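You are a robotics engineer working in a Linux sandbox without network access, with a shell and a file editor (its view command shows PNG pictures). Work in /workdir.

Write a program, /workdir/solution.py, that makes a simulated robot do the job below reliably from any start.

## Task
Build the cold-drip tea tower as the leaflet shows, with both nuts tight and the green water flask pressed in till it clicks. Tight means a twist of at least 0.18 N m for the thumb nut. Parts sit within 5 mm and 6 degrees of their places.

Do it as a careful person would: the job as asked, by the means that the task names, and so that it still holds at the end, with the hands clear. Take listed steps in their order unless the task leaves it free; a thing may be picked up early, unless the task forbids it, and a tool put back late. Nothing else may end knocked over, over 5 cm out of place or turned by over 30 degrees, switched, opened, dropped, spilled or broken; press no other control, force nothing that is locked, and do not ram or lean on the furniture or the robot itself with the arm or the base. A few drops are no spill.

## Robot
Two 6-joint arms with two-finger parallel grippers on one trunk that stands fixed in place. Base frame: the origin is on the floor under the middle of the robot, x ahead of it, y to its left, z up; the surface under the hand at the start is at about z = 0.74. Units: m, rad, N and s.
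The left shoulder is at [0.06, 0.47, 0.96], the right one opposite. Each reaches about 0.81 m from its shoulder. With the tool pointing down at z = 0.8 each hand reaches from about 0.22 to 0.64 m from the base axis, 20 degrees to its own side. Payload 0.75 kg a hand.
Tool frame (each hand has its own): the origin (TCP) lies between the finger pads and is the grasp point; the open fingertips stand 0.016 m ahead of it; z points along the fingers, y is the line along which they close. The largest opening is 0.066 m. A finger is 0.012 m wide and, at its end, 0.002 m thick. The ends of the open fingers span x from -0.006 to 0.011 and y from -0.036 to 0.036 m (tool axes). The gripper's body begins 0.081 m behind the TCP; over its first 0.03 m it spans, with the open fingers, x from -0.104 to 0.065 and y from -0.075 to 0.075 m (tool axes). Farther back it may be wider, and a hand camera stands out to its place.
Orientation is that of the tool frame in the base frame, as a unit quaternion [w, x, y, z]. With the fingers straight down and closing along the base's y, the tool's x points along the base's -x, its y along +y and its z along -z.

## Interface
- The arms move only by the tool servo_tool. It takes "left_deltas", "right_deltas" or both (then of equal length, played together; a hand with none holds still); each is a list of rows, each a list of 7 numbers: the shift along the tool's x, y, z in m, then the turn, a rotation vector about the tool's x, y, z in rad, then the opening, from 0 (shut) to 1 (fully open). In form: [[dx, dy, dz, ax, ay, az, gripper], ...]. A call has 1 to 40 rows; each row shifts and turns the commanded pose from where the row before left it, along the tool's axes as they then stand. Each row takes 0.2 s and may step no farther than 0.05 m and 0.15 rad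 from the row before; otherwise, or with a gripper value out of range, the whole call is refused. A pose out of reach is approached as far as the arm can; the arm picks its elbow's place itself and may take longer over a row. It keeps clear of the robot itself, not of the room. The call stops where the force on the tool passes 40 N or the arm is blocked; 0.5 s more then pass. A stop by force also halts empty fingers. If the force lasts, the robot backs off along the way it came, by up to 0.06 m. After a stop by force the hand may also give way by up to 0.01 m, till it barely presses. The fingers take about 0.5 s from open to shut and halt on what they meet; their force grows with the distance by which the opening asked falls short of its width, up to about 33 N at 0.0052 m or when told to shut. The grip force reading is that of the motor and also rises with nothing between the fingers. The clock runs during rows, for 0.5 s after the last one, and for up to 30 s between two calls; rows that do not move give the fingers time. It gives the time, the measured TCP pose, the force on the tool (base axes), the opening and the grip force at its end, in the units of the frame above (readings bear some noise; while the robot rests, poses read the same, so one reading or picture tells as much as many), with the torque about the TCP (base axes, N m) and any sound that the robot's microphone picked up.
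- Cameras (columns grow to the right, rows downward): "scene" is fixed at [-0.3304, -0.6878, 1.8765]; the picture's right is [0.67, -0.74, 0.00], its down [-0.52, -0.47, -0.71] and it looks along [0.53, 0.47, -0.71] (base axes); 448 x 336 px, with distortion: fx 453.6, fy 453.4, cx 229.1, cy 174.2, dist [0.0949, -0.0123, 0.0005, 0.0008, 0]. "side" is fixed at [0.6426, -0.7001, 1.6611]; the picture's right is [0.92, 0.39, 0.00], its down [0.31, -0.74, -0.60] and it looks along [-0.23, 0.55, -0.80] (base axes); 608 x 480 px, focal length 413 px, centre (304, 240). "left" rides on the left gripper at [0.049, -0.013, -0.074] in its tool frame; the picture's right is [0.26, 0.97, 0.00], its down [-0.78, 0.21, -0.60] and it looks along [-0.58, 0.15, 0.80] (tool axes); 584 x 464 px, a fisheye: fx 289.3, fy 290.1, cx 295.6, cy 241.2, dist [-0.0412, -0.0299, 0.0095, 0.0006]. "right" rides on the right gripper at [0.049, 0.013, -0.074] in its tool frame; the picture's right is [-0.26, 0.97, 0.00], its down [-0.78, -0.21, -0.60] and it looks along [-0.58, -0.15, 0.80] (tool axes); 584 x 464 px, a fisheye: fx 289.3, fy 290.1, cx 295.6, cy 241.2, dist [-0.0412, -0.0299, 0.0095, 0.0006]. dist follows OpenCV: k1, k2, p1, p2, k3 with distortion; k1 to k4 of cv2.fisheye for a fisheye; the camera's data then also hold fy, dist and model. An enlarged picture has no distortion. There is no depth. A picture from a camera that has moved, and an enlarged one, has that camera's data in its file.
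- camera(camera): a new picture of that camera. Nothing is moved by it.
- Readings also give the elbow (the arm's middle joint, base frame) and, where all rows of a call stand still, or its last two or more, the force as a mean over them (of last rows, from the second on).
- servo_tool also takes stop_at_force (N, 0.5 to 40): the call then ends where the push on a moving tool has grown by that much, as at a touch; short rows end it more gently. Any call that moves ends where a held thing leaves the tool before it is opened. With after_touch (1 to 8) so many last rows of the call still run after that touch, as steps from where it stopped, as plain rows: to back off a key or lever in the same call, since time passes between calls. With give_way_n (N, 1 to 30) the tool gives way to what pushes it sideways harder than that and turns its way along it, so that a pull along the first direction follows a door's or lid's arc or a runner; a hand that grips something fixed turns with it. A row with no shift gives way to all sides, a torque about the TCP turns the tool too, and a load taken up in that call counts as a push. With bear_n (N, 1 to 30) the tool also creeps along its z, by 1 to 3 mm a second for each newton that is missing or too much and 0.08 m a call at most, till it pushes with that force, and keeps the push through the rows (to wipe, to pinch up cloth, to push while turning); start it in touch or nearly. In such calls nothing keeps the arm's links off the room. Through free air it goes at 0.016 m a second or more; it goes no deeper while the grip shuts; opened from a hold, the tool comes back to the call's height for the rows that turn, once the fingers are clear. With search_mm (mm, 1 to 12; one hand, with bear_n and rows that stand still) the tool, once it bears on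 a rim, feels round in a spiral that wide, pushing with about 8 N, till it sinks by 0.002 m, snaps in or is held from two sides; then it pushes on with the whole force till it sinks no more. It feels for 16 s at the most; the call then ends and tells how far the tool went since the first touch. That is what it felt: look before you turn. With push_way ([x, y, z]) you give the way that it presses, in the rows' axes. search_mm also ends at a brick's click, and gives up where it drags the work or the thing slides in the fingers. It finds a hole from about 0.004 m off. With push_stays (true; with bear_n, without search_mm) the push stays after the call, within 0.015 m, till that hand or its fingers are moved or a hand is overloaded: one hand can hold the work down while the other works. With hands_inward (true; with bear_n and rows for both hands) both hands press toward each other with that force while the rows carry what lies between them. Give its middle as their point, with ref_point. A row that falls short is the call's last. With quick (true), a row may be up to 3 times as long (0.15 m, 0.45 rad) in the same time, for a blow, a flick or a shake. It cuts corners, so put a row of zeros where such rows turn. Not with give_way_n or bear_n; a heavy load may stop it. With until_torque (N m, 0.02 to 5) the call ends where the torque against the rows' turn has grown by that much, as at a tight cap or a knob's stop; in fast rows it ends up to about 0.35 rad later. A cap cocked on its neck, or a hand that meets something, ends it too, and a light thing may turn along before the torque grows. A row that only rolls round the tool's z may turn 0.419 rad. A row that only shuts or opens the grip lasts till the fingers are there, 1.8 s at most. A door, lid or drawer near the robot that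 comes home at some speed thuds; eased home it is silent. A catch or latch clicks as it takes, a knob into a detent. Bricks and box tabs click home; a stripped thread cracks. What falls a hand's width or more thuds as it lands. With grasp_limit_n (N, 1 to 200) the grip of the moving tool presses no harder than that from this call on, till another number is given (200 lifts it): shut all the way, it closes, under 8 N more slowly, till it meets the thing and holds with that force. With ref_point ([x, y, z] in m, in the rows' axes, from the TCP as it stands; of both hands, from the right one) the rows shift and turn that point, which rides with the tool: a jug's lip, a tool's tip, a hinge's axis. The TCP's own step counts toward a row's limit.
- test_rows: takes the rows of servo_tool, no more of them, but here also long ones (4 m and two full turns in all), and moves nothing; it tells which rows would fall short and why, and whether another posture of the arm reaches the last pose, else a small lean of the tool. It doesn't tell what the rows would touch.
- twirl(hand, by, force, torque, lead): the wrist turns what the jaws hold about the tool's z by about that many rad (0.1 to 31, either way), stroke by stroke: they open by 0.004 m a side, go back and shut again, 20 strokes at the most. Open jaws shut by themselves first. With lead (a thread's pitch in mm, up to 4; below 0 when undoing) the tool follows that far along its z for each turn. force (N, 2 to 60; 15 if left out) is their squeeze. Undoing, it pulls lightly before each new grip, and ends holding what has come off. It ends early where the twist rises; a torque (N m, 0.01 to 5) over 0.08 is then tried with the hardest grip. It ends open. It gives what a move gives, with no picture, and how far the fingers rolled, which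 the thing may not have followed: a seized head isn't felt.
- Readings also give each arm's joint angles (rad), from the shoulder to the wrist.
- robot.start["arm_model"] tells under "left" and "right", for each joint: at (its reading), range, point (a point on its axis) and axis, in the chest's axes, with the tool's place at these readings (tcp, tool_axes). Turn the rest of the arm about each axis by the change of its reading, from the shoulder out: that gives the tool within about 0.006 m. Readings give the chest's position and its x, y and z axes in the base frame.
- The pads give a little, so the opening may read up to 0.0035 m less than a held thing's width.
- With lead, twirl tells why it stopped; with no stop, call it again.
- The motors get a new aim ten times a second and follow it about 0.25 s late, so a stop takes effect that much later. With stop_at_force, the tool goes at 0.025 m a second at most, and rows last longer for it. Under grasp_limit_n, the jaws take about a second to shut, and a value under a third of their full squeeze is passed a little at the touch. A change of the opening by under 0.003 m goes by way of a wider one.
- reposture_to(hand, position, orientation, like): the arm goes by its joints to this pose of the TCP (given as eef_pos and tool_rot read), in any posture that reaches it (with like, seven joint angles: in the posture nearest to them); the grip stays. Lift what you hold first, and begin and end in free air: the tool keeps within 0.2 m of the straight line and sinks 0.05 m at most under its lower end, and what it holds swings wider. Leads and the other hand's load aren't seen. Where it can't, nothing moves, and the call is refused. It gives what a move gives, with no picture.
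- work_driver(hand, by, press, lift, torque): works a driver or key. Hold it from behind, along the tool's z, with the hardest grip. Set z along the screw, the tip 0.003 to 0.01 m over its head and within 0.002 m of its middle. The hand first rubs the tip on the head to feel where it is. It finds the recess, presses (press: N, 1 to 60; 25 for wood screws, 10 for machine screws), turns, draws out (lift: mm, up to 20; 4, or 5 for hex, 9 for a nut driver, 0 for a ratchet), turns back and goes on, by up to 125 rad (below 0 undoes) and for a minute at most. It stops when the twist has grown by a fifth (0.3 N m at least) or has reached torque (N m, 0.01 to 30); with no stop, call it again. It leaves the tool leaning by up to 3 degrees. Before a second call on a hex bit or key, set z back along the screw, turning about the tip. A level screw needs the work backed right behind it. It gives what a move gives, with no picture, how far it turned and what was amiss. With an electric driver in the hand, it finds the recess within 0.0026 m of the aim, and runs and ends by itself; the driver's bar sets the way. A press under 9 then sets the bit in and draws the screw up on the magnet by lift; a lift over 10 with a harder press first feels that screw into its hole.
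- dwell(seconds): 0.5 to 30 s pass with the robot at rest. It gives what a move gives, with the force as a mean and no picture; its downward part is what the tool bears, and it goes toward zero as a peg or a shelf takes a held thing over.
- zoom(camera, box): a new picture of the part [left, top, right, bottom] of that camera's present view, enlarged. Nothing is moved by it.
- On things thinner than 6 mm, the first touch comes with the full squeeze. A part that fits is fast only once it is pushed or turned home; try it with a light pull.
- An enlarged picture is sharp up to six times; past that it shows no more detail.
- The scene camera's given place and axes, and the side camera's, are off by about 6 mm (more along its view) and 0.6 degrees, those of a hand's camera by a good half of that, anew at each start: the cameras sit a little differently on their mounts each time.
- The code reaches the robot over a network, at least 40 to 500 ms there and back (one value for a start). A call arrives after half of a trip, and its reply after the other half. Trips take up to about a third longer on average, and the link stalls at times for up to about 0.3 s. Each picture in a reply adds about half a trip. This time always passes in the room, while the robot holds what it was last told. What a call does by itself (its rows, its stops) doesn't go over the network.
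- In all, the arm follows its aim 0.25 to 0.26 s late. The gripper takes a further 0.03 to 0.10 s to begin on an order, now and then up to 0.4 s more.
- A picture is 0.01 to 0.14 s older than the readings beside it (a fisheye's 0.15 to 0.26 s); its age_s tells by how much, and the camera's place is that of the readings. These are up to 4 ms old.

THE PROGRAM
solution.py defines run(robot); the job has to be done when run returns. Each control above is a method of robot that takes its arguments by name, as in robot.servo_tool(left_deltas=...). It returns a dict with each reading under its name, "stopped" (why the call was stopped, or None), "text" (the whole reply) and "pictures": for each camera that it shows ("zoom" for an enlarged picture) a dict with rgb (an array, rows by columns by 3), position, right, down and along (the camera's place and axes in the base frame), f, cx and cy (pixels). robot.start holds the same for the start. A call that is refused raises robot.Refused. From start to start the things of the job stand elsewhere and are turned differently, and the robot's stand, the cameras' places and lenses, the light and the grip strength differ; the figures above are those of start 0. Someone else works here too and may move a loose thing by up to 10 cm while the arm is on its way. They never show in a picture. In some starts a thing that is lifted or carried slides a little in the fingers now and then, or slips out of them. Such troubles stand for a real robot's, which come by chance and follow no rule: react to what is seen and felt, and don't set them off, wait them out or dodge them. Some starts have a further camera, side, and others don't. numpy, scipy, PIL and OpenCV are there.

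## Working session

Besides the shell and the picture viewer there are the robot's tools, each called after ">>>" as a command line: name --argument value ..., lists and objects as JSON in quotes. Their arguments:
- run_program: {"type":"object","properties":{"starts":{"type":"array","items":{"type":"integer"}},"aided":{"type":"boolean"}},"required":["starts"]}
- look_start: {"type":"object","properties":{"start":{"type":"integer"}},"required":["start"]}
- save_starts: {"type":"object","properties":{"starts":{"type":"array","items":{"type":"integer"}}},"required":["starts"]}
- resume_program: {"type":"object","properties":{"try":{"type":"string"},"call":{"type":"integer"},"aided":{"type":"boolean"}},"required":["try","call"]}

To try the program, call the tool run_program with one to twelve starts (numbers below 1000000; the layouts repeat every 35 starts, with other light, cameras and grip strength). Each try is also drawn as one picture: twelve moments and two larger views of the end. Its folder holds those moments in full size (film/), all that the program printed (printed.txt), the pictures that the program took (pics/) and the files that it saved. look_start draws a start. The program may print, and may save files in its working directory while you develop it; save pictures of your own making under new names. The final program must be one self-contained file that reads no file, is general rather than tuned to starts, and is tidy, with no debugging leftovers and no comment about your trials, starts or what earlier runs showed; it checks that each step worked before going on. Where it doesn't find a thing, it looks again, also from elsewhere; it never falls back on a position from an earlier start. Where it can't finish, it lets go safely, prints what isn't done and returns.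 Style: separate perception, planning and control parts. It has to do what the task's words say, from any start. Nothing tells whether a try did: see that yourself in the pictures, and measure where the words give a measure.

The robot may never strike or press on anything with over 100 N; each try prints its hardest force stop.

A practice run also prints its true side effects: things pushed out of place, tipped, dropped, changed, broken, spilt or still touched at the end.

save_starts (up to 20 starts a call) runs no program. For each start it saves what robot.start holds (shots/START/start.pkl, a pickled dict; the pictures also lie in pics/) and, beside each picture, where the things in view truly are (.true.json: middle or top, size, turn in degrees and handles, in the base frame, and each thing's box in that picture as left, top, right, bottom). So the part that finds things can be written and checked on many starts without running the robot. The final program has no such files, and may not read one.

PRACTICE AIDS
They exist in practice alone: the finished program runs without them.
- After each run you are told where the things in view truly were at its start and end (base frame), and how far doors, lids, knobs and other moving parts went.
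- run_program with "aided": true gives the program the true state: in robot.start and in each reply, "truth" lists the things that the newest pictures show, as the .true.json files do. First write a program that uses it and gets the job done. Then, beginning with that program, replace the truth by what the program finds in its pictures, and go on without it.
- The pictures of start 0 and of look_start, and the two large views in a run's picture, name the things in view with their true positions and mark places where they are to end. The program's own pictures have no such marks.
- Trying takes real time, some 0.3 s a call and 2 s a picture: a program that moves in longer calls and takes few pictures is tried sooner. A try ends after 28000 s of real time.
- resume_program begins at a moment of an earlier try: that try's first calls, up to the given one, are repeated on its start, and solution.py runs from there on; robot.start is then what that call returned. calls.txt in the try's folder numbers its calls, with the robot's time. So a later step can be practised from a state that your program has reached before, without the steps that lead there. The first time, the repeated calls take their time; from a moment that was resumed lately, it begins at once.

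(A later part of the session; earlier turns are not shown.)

```bash
cd /workdir; ls; ls src dev runs; wc -l src/*; cat solution.py; cat p; cat lg
```

```text
dev
lg
p
pics
runs
shots
solution.py
src
start0
dev:
X_004_start0.npy
X_004_start16.npy
X_004_start6.npy
__pycache__
ba0.py
ba_004_start0.pkl
ba_004_start16.pkl
ba_004_start6.pkl
build.sh
draw.py
ed.py
fit0.py
fit1.py
hooks.py
kin0.py
lay.py
lib0.py
load5.py
meas.py
offline.py
old.py
set12.pkl
set17.pkl
set18.pkl
show.py
sol.py
util.py
zc.py

runs:
002_start0
003_start0
004_start0
004_start16
004_start6
005_start18
006_start12
006_start17
007_start2
007_start6
008_start6
009_start0
009_start6
010_start12
011_start12
011_start3
011_start9
012_start12
013_start0
014_start12
014_start3
014_start9
015_start12

src:
10_geometry.py
15_shapes.py
20_parts.py
30_camera.py
35_edges.py
40_scene.py
50_plan.py
60_control.py
65_hands.py
70_job.py
  222 src/10_geometry.py
  251 src/15_shapes.py
  123 src/20_parts.py
  227 src/30_camera.py
  269 src/35_edges.py
  117 src/40_scene.py
  342 src/50_plan.py
  221 src/60_control.py
   93 src/65_hands.py
  177 src/70_job.py
 2042 total
import sys; sys.path.insert(0,'/workdir/dev')
import hooks
def run(robot): hooks.run(robot,'/workdir/runs/012_start12/ck/245.pkl')
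#!/bin/sh
rm -f /tmp/a.png; sh /workdir/dev/build.sh
OMP_NUM_THREADS=1 OPENBLAS_NUM_THREADS=1 PYTHONPATH=$PYTHONPATH:/workdir/dev exec python "$@"
#!/bin/sh
# lg run [from [to]] : compact log
awk -v a=${2:-0} -v b=${3:-99999} '$1+0>=a&&$1+0<=b||$1+0==0' /workdir/runs/$1*/log.txt | sed 's/  */ /g; s/\[ /[/g; s/ \]/]/g; s/\. / /g; s/\.\]/]/g' | cut -c1-200
```

```bash
cd /workdir; cat src/10_geometry.py src/15_shapes.py src/20_parts.py
```

```text
"""Builds the cold-drip tea tower with two arms.

Geometry    rigid motions, the arms' kinematics and the shapes of the parts
Perception  self-calibration of the arms; finding and measuring parts in pictures
Planning    grasps, placements and collision-free paths
Control     accurate motion of the soft arms
Job         the leaflet's steps, each one checked before the next
"""
import functools
import itertools
from typing import NamedTuple

import cv2
import numpy as np
import scipy.sparse as sparse
from scipy.linalg import block_diag
from scipy.sparse.csgraph import connected_components, dijkstra
from scipy.spatial import ConvexHull, KDTree
from scipy.spatial.distance import cdist
from scipy.spatial.transform import Rotation

# ======================================================================================
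# Geometry: rigid motions
# ======================================================================================

MM = 1e-3
TABLE_Z = 0.74
UP = np.array([0.0, 0.0, 1.0])


def turn(vector):
    """Rotation matrix of a rotation vector."""
    return cv2.Rodrigues(np.array(vector, float))[0]


def turn_of(matrix):
    """Rotation vector of a rotation matrix."""
    return Rotation.from_matrix(matrix).as_rotvec()


def about_x(angle):
    c, s = np.cos(angle), np.sin(angle)
    return np.array([[1, 0, 0], [0, c, -s], [0, s, c]])


def about_y(angle):
    c, s = np.cos(angle), np.sin(angle)
    return np.array([[c, 0, s], [0, 1, 0], [-s, 0, c]])


def about_z(angle):
    c, s = np.cos(angle), np.sin(angle)
    return np.array([[c, -s, 0], [s, c, 0], [0, 0, 1]])


def pose(position=(0, 0, 0), rotation=None):
    result = np.eye(4)
    result[:3, 3] = position
    if rotation is not None:
        result[:3, :3] = rotation
    return result


def inverse(frame):
    return pose(-frame[:3, :3].T @ frame[:3, 3], frame[:3, :3].T)


def carry(frame, points):
    """Points given in `frame`, expressed in its parent frame."""
    return np.asarray(points) @ frame[:3, :3].T + frame[:3, 3]


def within(frame, points):
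    """Points given in the parent frame, expressed in `frame`."""
    return (np.asarray(points) - frame[:3, 3]) @ frame[:3, :3]


def nudged(frame, twist):
    """`frame` shifted by twist[:3] and turned about its origin by twist[3:] (parent axes)."""
    return pose(frame[:3, 3] + twist[:3], turn(twist[3:]) @ frame[:3, :3])


def difference(frame, reference):
    """The twist that nudges `reference` into `frame`."""
    return np.r_[frame[:3, 3] - reference[:3, 3], turn_of(frame[:3, :3] @ reference[:3, :3].T)]


def raised(frame, height):
    return pose(UP * height) @ frame


def length(vectors):
    return np.linalg.norm(vectors, axis=-1)


def unit(vectors):
    return vectors / (length(vectors)[..., None] + 1e-12)


def wrap(angle, period=2 * np.pi):
    return (angle + period / 2) % period - period / 2


def heading(vector):
    return np.arctan2(vector[..., 1], vector[..., 0])


# ======================================================================================
# Geometry: the arms
# ======================================================================================

SIDES = {"left": 1, "right": -1}
UPPER_ARM = np.array([0.05955, 0.0, 0.3])
FOREARM = 0.3
HAND_LENGTH = 0.1998
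JOINT_LOW = np.array([-3.054, -1.815, 0.035, -3.054, -1.833, -3.054])
JOINT_HIGH = np.array([3.054, 1.222, 3.107, 3.054, 2.199, 3.054])
FULL_GAP = 0.066


def aimed(azimuth, tilt, roll=0.0):
    """The tool's axes when it points down and then tilts toward an azimuth."""
    return about_z(azimuth) @ about_y(np.pi - tilt) @ about_z(roll)


class Chain:
    """One arm's kinematics: as its motors tell it, and as it truly is.

    `errors` holds the shift (3) and turn (3) of the shoulder, the zero errors of joints
    2 to 6 (5) and the shift (3) and turn (3) of the camera on its mount.
    """

    ERROR_SPREAD = np.array([0.01] * 3 + [0.012] * 5 + [0.05] * 3 + [0.004] * 3 + [0.005] * 3)

    def __init__(self, side, shoulder, mount):
        self.side = side
        self.shoulder = np.array(shoulder, float)
        self.mount = mount
        self.errors = np.zeros(len(self.ERROR_SPREAD))

    def links(self, q):
        """A point on each joint's axis, the axes and the tool pose, by the motors."""
        waist = about_z(q[0])
        upper = waist @ about_y(q[1])
        fore = upper @ about_y(q[2])
        roll = fore @ about_z(q[3])
        tool = roll @ about_y(q[4]) @ about_z(q[5])
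        elbow = self.shoulder + upper @ UPPER_ARM
        wrist = elbow + fore[:, 2] * FOREARM
        points = np.array([self.shoulder, self.shoulder, elbow, wrist, wrist, wrist])
        axes = np.array([UP, upper[:, 1], fore[:, 1], fore[:, 2], roll[:, 1], tool[:, 2]])
        return points, axes, pose(wrist + tool[:, 2] * HAND_LENGTH, tool)

    def motor_pose(self, q):
        return self.links(q)[2]

    def motor_joints(self, tool, flipped=False):
        """Joint angles (elbow up) for tool poses by the motors; NaN where out of reach."""
        wrist = tool[..., :3, 3] - HAND_LENGTH * tool[..., :3, 2] - self.shoulder
        span, upper = length(wrist), length(UPPER_ARM)
        span = np.where((0.05 < span) & (span < upper + FOREARM), span, np.nan)
        crook = np.arctan2(UPPER_ARM[0], UPPER_ARM[2])
        waist = heading(wrist)
        lean = (np.arctan2(length(wrist[..., :2]), wrist[..., 2]) - crook
                - np.arccos((upper ** 2 + span ** 2 - FOREARM ** 2) / (2 * upper * span)))
        bend = crook + np.arccos((span ** 2 - upper ** 2 - FOREARM ** 2) / (2 * upper * FOREARM))
        level = (tool[..., 0, :3] + 1j * tool[..., 1, :3]) * np.exp(-1j * waist)[..., None]
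        plane = (level.real + 1j * tool[..., 2, :3]) * np.exp(1j * (lean + bend))[..., None]
        s = -1 if flipped else 1
        return np.stack([waist, lean, bend, np.arctan2(s * level.imag[..., 2], s * plane.real[..., 2]),
                         s * np.arccos(np.clip(plane.imag[..., 2], -1, 1)),
                         np.arctan2(s * plane.imag[..., 1], -s * plane.imag[..., 0])], -1)

    def jacobian(self, q, point=(0, 0, 0)):
        """Twist of a point of the tool for each joint's turn."""
        points, axes, tool = self.links(q)
        return np.vstack([np.cross(axes, carry(tool, point) - points).T, axes.T])

    def base(self):
        rotation = turn(self.errors[3:6])
        return pose(self.shoulder + self.errors[:3] - rotation @ self.shoulder, rotation)

    def zero_errors(self):
        return np.r_[0, self.errors[6:11]]

    def tool(self, q):
        """Where the tool truly is at these readings."""
        return self.base() @ self.motor_pose(q + self.zero_errors())

    def limbs(self, q):
        """The true frames of the forearm and the upper arm, with z along them."""
        points, axes, _ = self.links(q + self.zero_errors())
        ways = unit(points[2:4] - points[1:3])
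        return [self.base() @ pose(start, np.c_[np.cross(axes[1], way), axes[1], way])
                for start, way in zip(points[2:0:-1], ways[::-1])]

    def joints(self, tool, flipped=False):
        """The readings at which the tool truly has these poses; NaN where out of reach."""
        return self.motor_joints(inverse(self.base()) @ tool, flipped) - self.zero_errors()

    def eye(self):
        """The camera's true pose in the tool frame."""
        return nudged(self.mount, self.errors[11:])

    def camera(self, q):
        return self.tool(q) @ self.eye()

    def camera_jacobian(self, q):
        """Twist of the camera for a change of each of the errors."""
        points, axes, tool = self.links(q + self.zero_errors())
        base = self.base()
        tool = base @ tool
        points = carry(base, np.vstack([[self.shoulder] * 3, points[1:]]))
        axes = np.vstack([np.eye(3), axes[1:] @ base[:3, :3].T])
        result = np.zeros((6, len(self.errors)))
        result[:3, :3] = np.eye(3)
        result[:3, 3:11] = np.cross(axes, (tool @ self.eye())[:3, 3] - points).T
        result[3:, 3:11] = axes.T
        result[:3, 11:14] = result[3:, 14:17] = tool[:3, :3]
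        return result


# ======================================================================================
# Geometry: solids (dimensions are given in mm and kept in m)
# ======================================================================================

def circle(radius, height, step, centre=(0, 0)):
    """Points and tangents round a level circle."""
    angle = np.linspace(0, 2 * np.pi, max(12, int(2 * np.pi * radius / step)), endpoint=False)
    c, s, zero = np.cos(angle), np.sin(angle), np.zeros(len(angle))
    return np.c_[centre[0] + radius * c, centre[1] + radius * s, zero + height], np.c_[-s, c, zero]


def stretch(start, end, step):
    """Points and tangents along a straight line."""
    start, way = np.asarray(start, float), np.subtract(end, start)
    count = max(1, round(length(way) / step))
    return start + (np.arange(count)[:, None] + 0.5) / count * way, np.tile(unit(way), (count, 1))


def joined(lines):
    return tuple(np.vstack(part) for part in zip(*lines))


def thinned(points, step):
    """A subset of the points about `step` apart; earlier points are preferred."""
    tree, wanted, chosen = KDTree(points), np.ones(len(points), bool), []
    while wanted.any():
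        chosen.append(wanted.argmax())
        wanted[tree.query_ball_point(points[chosen[-1]], 0.8 * step)] = False
    return points[chosen]


class Lathe:
    """A solid of revolution about z; its profile is a closed chain of (radius, height)."""

    CELL, BORDER = 0.25 * MM, 12 * MM

    def __init__(self, *profile):
        self.profile = np.array(profile, float) * MM
        self.low = np.array([0, self.profile[:, 1].min() - self.BORDER])
        cells = np.ceil((self.profile.max(0) + self.BORDER - self.low) / self.CELL).astype(int)
        whole = np.where(self.profile[:, :1] > 0, self.profile, self.profile - [0.1, 0])
        inside = np.zeros(cells[::-1], np.uint8)
        cv2.fillPoly(inside, [np.rint((whole - self.low) / self.CELL).astype(np.int32)], 1)
        self.field = self.CELL * (cv2.distanceTransform(1 - inside, cv2.DIST_L2, 0) + inside
                                  - cv2.distanceTransform(inside, cv2.DIST_L2, 0)).T

    def distance(self, points):
        at = (np.stack([np.hypot(points[..., 0], points[..., 1]), points[..., 2]], -1)
              - self.low) / self.CELL
        near = np.clip(at, 0, np.array(self.field.shape) - 1)
        cell = np.rint(near).astype(int)
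        return self.field[cell[..., 0], cell[..., 1]] + length(at - near) * self.CELL

    def edges(self, eye, step):
        """Creases and outlines as seen from `eye`, hidden ones too."""
        lines = []
        for before, (r, z), after in zip(np.roll(self.profile, 1, 0), self.profile,
                                         np.roll(self.profile, -1, 0)):
            if r > 3 * MM and unit((r, z) - before) @ unit(after - (r, z)) < 0.85:
                lines.append(circle(r, z, step))
            if abs(after[1] - z) > 1.5 * MM and min(r, after[0]) > 0:
                cosine = (r + (after[0] - r) * (eye[2] - z) / (after[1] - z)) / length(eye[:2])
                for side in (1, -1) if abs(cosine) < 0.95 else ():
                    way = about_z(heading(eye) + side * np.arccos(cosine))[:, 0]
                    lines.append(stretch(way * r + UP * z, way * after[0] + UP * after[1], step))
        return joined(lines)

    def skin(self, step):
        rings = [self.profile] + [stretch(a, b, step)[0] for a, b in
                                  itertools.pairwise(self.profile) if length(a - b) > step]
        return np.vstack([circle(r, z, step)[0] for r, z in np.vstack(rings)])


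class Ball:
    def __init__(self, radius):
        self.radius = radius * MM
        self.centre = UP * self.radius

    def distance(self, points):
        return length(points - self.centre) - self.radius

    def edges(self, eye, step):
        way, inset = unit(eye - self.centre), self.radius ** 2 / length(eye - self.centre)
        axes = about_z(heading(way)) @ about_y(np.arccos(way[2]))
        points, tangents = circle(np.sqrt(max(self.radius ** 2 - inset ** 2, 0)), inset, step)
        return points @ axes.T + self.centre, tangents @ axes.T

    def skin(self, step):
        return np.vstack([circle(self.radius * np.sin(a), self.radius * (1 - np.cos(a)), step)[0]
                          for a in np.linspace(0, np.pi, 7)])


class Prism:
    """An upright prism on a rounded rectangle (or circle), with bevelled ends."""

    def __init__(self, size, heights, corner=0.0, x=0.0, bevel=0.0):
        self.half = np.array(size, float) * MM / 2
        self.heights = np.array(heights, float) * MM
        self.corner, self.bevel = corner * MM, bevel * MM
        self.centre = np.array([x * MM, 0])

    def distance(self, points):
        over = np.abs(points[..., :2] - self.centre) - self.half + self.corner
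        flat = length(np.maximum(over, 0)) + np.minimum(over.max(-1), 0) - self.corner
        high = np.abs(points[..., 2] - self.heights.mean()) - np.ptp(self.heights) / 2
        flat, high = flat + self.bevel, high + self.bevel
        return (np.hypot(np.maximum(flat, 0), np.maximum(high, 0))
                + np.minimum(np.maximum(flat, high), 0) - self.bevel)

    def corners(self):
        return self.centre + (self.half - self.corner) * [[1, 1], [-1, 1], [-1, -1], [1, -1]]

    def rim(self, height, step):
        lines, corners = [], self.corners()
        for k, (here, ahead) in enumerate(zip(corners, np.roll(corners, -1, 0))):
            if self.corner > 2 * MM:
                points, tangents = circle(self.corner, height, step, here)
                quarter = np.arange(len(points)) * 4 // len(points) == k
                lines.append((points[quarter], tangents[quarter]))
            if length(ahead - here) > MM:
                out = about_z((k + 1) * np.pi / 2)[:2, 0] * self.corner
                lines.append(stretch([*here + out, height], [*ahead + out, height], step))
        return joined(lines)

    def edges(self, eye, step):
        lines = []
        for height, end in zip(self.heights, (-UP, UP)):
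            points, tangents = self.rim(height, step)
            diagonal = np.cross(tangents, UP) + end
            graze = unit(np.cross(tangents, eye - points))
            graze *= np.sign((graze * diagonal).sum(1))[:, None]
            outline = (graze * diagonal).sum(1, keepdims=True) > 1
            lines.append((points + self.bevel * (np.where(outline, graze, unit(diagonal)) - diagonal),
                          tangents))
        for corner, signs in zip(self.corners(), ([1, 1], [-1, 1], [-1, -1], [1, -1])):
            graze = unit(eye[:2] - corner)[::-1] * [1, -1]
            graze *= np.sign(graze @ signs)
            if graze @ signs > 1 or self.corner <= 2 * MM:
                at = corner + self.corner * (graze if graze @ signs > 1 else unit(np.array(signs)))
                lines.append(stretch([*at, self.heights[0]], [*at, self.heights[1]], step))
        return joined(lines)

    def skin(self, step):
        levels = np.linspace(*self.heights, 2 + int(np.ptp(self.heights) / step))
        return np.vstack([self.rim(z, step)[0] for z in levels])


def bore(diameter, heights, x=0.0):
    return Prism((diameter, diameter), heights, diameter / 2, x)


class Hull:
    """The convex hull of some corners."""

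    def __init__(self, corners):
        self.corners = np.array(corners, float) * MM
        hull = ConvexHull(self.corners)
        self.faces = self.corners[hull.simplices]
        planes = np.unique(hull.equations.round(9), axis=0)
        self.normals, self.offsets = planes[:, :3], planes[:, 3]
        self.middle = (self.corners.min(0) + self.corners.max(0)) / 2
        self.reach = length(self.corners - self.middle).max()

    def distance(self, points):
        return (points @ self.normals.T + self.offsets).max(-1)

    def hides(self, points, eye, margin):
        """For which points the line to the eye comes within `margin` of the hull."""
        outside = points @ self.normals.T + self.offsets - margin
        rate = (eye - points) @ self.normals.T + 1e-12
        crossing = -outside / rate
        return (np.where(rate < 0, crossing, 0).max(1, initial=0)
                < np.where(rate > 0, crossing, 1).min(1, initial=1))

    def skin(self, step):
        points = [self.corners]
        for a, b, c in self.faces:
            count = int(3 * max(length(b - a), length(c - a)) / step) + 1
            u, v = np.triu_indices(count + 1)
            points.append(a + np.outer(u, b - a) / count + np.outer(count - v, c - a) / count)
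        return thinned(np.vstack(points), step)


def box(xs, ys, zs):
    return Hull(list(itertools.product(xs, ys, zs)))


class Placed:
    """A solid set at a pose."""

    def __init__(self, solid, frame):
        self.solid, self.frame = solid, frame

    @property
    def middle(self):
        return carry(self.frame, self.solid.middle)

    def distance(self, points):
        return self.solid.distance(within(self.frame, points))

    def hides(self, points, eye, margin):
        return self.solid.hides(within(self.frame, points), within(self.frame, eye), margin)

    def edges(self, eye, step):
        points, tangents = self.solid.edges(within(self.frame, eye), step)
        return carry(self.frame, points), tangents @ self.frame[:3, :3].T

    def skin(self, step):
        return carry(self.frame, self.solid.skin(step))


class Shape:
    """Solids joined, less holes. Its origin is the middle of its foot, with z up."""

    def __init__(self, *solids, holes=()):
        self.solids, self.holes = solids, tuple(holes)
        self.skin = np.vstack([solid.skin(9 * MM) for solid in solids])
        self.middle = (self.skin.min(0) + self.skin.max(0)) / 2 * UP
        self.height = self.skin[:, 2].max()
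        self.reach = length(self.skin - self.middle).max()

    def distance(self, points):
        return np.max([np.min([solid.distance(points) for solid in self.solids], 0)]
                      + [-hole.distance(points) for hole in self.holes], 0)

    def edges(self, eye, step):
        """Points and tangents of the edges that show from `eye`."""
        points, tangents = joined([solid.edges(eye, step) for solid in self.solids + self.holes])
        keep = np.abs(self.distance(points)) < 0.6 * MM
        keep[keep] = ~self.hides(points[keep], eye, -0.2 * MM)
        return points[keep], tangents[keep]

    def hides(self, points, eye, margin):
        """For which points the line to the eye comes within `margin` of the shape."""
        way = unit(eye - points)
        ahead = ((self.middle - points) * way).sum(1)
        chord = (self.reach + 3 * MM) ** 2 - length(self.middle - points) ** 2 + ahead ** 2
        chord = np.sqrt(np.maximum(chord, 0))
        along = np.maximum(ahead - chord, 1.5 * MM)
        last = np.minimum(ahead + chord, length(eye - points))
        hidden = np.zeros(len(points), bool)
        live = np.flatnonzero(along < last)
        while len(live):
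            ladder = along[live, None] + np.arange(8) * 1.2 * MM
            gap = self.distance(points[live, None] + way[live, None] * ladder[..., None]) - margin
            hidden[live] = gap.min(1) < 0
            along[live] = ladder[:, -1] + np.maximum(gap[:, -1], 1.2 * MM)
            live = live[~hidden[live] & (along[live] < last[live])]
        return hidden



# ======================================================================================
# Geometry: the robot's body
# ======================================================================================

FINGER = Hull([(x, y, z) for x, z, ys in (
    (-3, 16, (0, 2)), (9, 16, (0, 2)), (-21, -38, (5, 23)), (20, -38, (5, 23)),
    (-27, -58, (7, 27)), (23, -58, (7, 27)), (-21, -80, (8, 27)), (21, -80, (8, 27))) for y in ys])
FINGER_PIECES = (FINGER, box((15, 30), (6, 27), (-64, -44)))
HAND_PIECES = (
    box((-20, 20), (-76, 76), (-110, -80)),
    box((-34, 34), (-34, 34), (-225, -85)),
    Hull([(x, y, z) for x, z in ((-35, -110), (-88, -94), (-103, -100), (-113, -122), (-72, -144),
                                 (-35, -137)) for y in (-24, 24)]))
CAMERA_PIECE = Hull([(x, y, z) for x, z in ((30, -86), (58, -76), (66, -87), (53, -99), (30, -94))
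                     for y in (-12, 12)])
ARM_PIECE = box((-30, 30), (-34, 34), (-30, 300))
PLATFORM = box((-400, 205), (-700, 700), (600, 835))


def finger_frames(gap):
    """The frames of the two fingers in the tool frame; one is the other's mirror image."""
    return [pose((0, side * gap / 2, 0), np.diag([1, side, 1])) for side in (1, -1)]


def hand_pieces(side, gap):
    """The hand's solids in the tool frame: the fingers first."""
    return ([Placed(piece, frame) for piece in FINGER_PIECES for frame in finger_frames(gap)]
            + [Placed(piece, pose()) for piece in HAND_PIECES]
            + [Placed(CAMERA_PIECE, pose((0, -14 * MM * SIDES[side], 0)))])


def arm_pieces(chain, q, gap):
    """The solids of a hand, its forearm and its upper arm in the base frame."""
    tool = chain.tool(q)
    return ([Placed(piece.solid, tool @ piece.frame) for piece in hand_pieces(chain.side, gap)]
            + [Placed(ARM_PIECE, frame) for frame in chain.limbs(q)])


# ======================================================================================
# Geometry: the parts
# ======================================================================================

POST_OFFSET = 68
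WOOD = (0.33, -0.3, -0.3)
BRASS = (0.22, -0.65, -0.25)


class Kind:
    """What is known of a kind of part beforehand.

    `tint` is its colour against the mat's, as the logarithms of red/green, blue/green and
    brightness. `period` is the least turn that leaves it the same: 0 if it is round.
    """

    def __init__(self, name, shape, tint, period=0.0, rest=None):
        self.name, self.shape, self.period = name, shape, period
        self.tint = np.array(tint)
        self.rest = pose() if rest is None else rest


def square(width, heights, x=0.0, bevel=0.0):
    return Prism((width, width), heights, bevel, x, bevel)


def board(*holes):
    return Shape(Prism((180, 56), (0, 12), 8.5, bevel=1), holes=holes)


PLINTH = Kind("marble plinth", Shape(
    Prism((190, 110), (0, 30), 12, bevel=2),
    holes=[square(17, (7, 30), x) for x in (POST_OFFSET, -POST_OFFSET)] + [bore(64, (25, 30))]),
    (-0.04, -0.17, -0.05), np.pi)
POST = Kind("post", Shape(
    square(16, (0, 24), bevel=0.7), square(22, (22, 133), bevel=0.5),
    square(16, (131, 251), bevel=0.5), Lathe((0, 249), (3.9, 249), (3.9, 276), (0, 277))),
    WOOD, np.pi / 2, pose((-0.1385, 0, 11 * MM), about_y(np.pi / 2)))
SQUARE_SHELF = Kind("square-holed shelf", board(
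    *[square(17.4, (0, 12), x) for x in (POST_OFFSET, -POST_OFFSET)], bore(37.6, (0, 12))),
    WOOD, np.pi)
ROUND_SHELF = Kind("round-holed shelf", board(
    *[bore(10.2, (0, 12), x) for x in (POST_OFFSET, -POST_OFFSET)], bore(23.3, (0, 12))),
    WOOD, np.pi)
CARAFE = Kind("glass carafe", Shape(Lathe(
    (0, 0), (28.5, 0), (30.5, 2), (30.5, 52), (25, 66), (25, 85), (21.5, 85), (21.5, 66), (27, 52),
    (27, 5), (0, 5))), (-0.04, -0.06, -0.15))
FUNNEL = Kind("china funnel", Shape(Lathe(
    (4, 0), (18, 0), (20, 8), (27, 8), (27, 20), (26, 20), (4, 5))), (0.11, -0.15, 0.25))
CHAMBER = Kind("leaf chamber", Shape(Lathe(
    (0, 0), (16.5, 0), (17.5, 10), (24, 10), (27, 16), (27, 75), (23.3, 75), (23.3, 18), (0, 14))),
    (0.43, -0.63, -0.4))
SIEVE = Kind("sieve", Shape(Lathe(
    (0, 0), (20.5, 0), (22, 2), (22, 48), (27, 48), (27, 57), (26, 58), (19, 58), (19, 48),
    (20.5, 46), (20.5, 2), (0, 2))), (0.08, -0.12, -0.05))
TEA_BALL = Kind("tea ball", Shape(Ball(13.5)), (0.03, -0.46, -0.25))
SPREADER = Kind("drip spreader", Shape(Lathe(
    (0, 0), (16.5, 0), (17.5, 6), (26, 6), (26, 17), (23, 17), (20, 9), (0, 8))), (-0.15, 0.2, -0.1))
NUT = Kind("thumb nut", Shape(Lathe(
    (4.2, 0), (13.7, 0), (13.7, 16), (6.9, 24), (0, 26), (0, 16), (4.2, 16))), BRASS)
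DRIPPER = Kind("brass dripper", Shape(
    Lathe((0, 0), (10, 0), (10.5, 16), (22, 16), (22, 40), (17.4, 40), (16, 38), (16, 24), (0, 24)),
    Placed(Lathe((0, 20), (2.5, 20), (2.5, 28), (5.8, 28), (5.8, 33.6), (0, 33.6)),
           pose(UP * 25 * MM, about_x(np.pi / 2)))), BRASS, 2 * np.pi)
FLASK = Kind("green water flask", Shape(Lathe(
    (0, 0), (15.5, 0), (15.5, 15), (30, 30), (30, 88), (26.5, 88), (26.5, 31), (3, 15), (0, 15))),
    (-0.39, -0.4, -0.25))
LID = Kind("walnut lid", Shape(
    Lathe((0, 0), (24, 0), (25, 8), (0, 8)), Prism((60, 60), (7, 13), 30, bevel=1),
    Prism((16, 16), (10, 27), 8, bevel=1.5)), WOOD)
DISH = Kind("tiny dish", Shape(Lathe(
    (0, 0), (18, 0), (27.5, 12), (25.5, 12), (17, 3), (0, 3))), (0.05, -0.17, 0.35))
STOCK = {PLINTH: 1, POST: 2, SQUARE_SHELF: 1, ROUND_SHELF: 1, CARAFE: 1, FUNNEL: 1, CHAMBER: 1,
         SIEVE: 1, TEA_BALL: 1, SPREADER: 1, NUT: 2, DRIPPER: 1, FLASK: 1, LID: 1, DISH: 1}


class Thing(Placed):
    """A part, and where it is believed to be."""

    def __init__(self, kind, frame):
        super().__init__(kind.shape, frame)
        self.kind = kind
```

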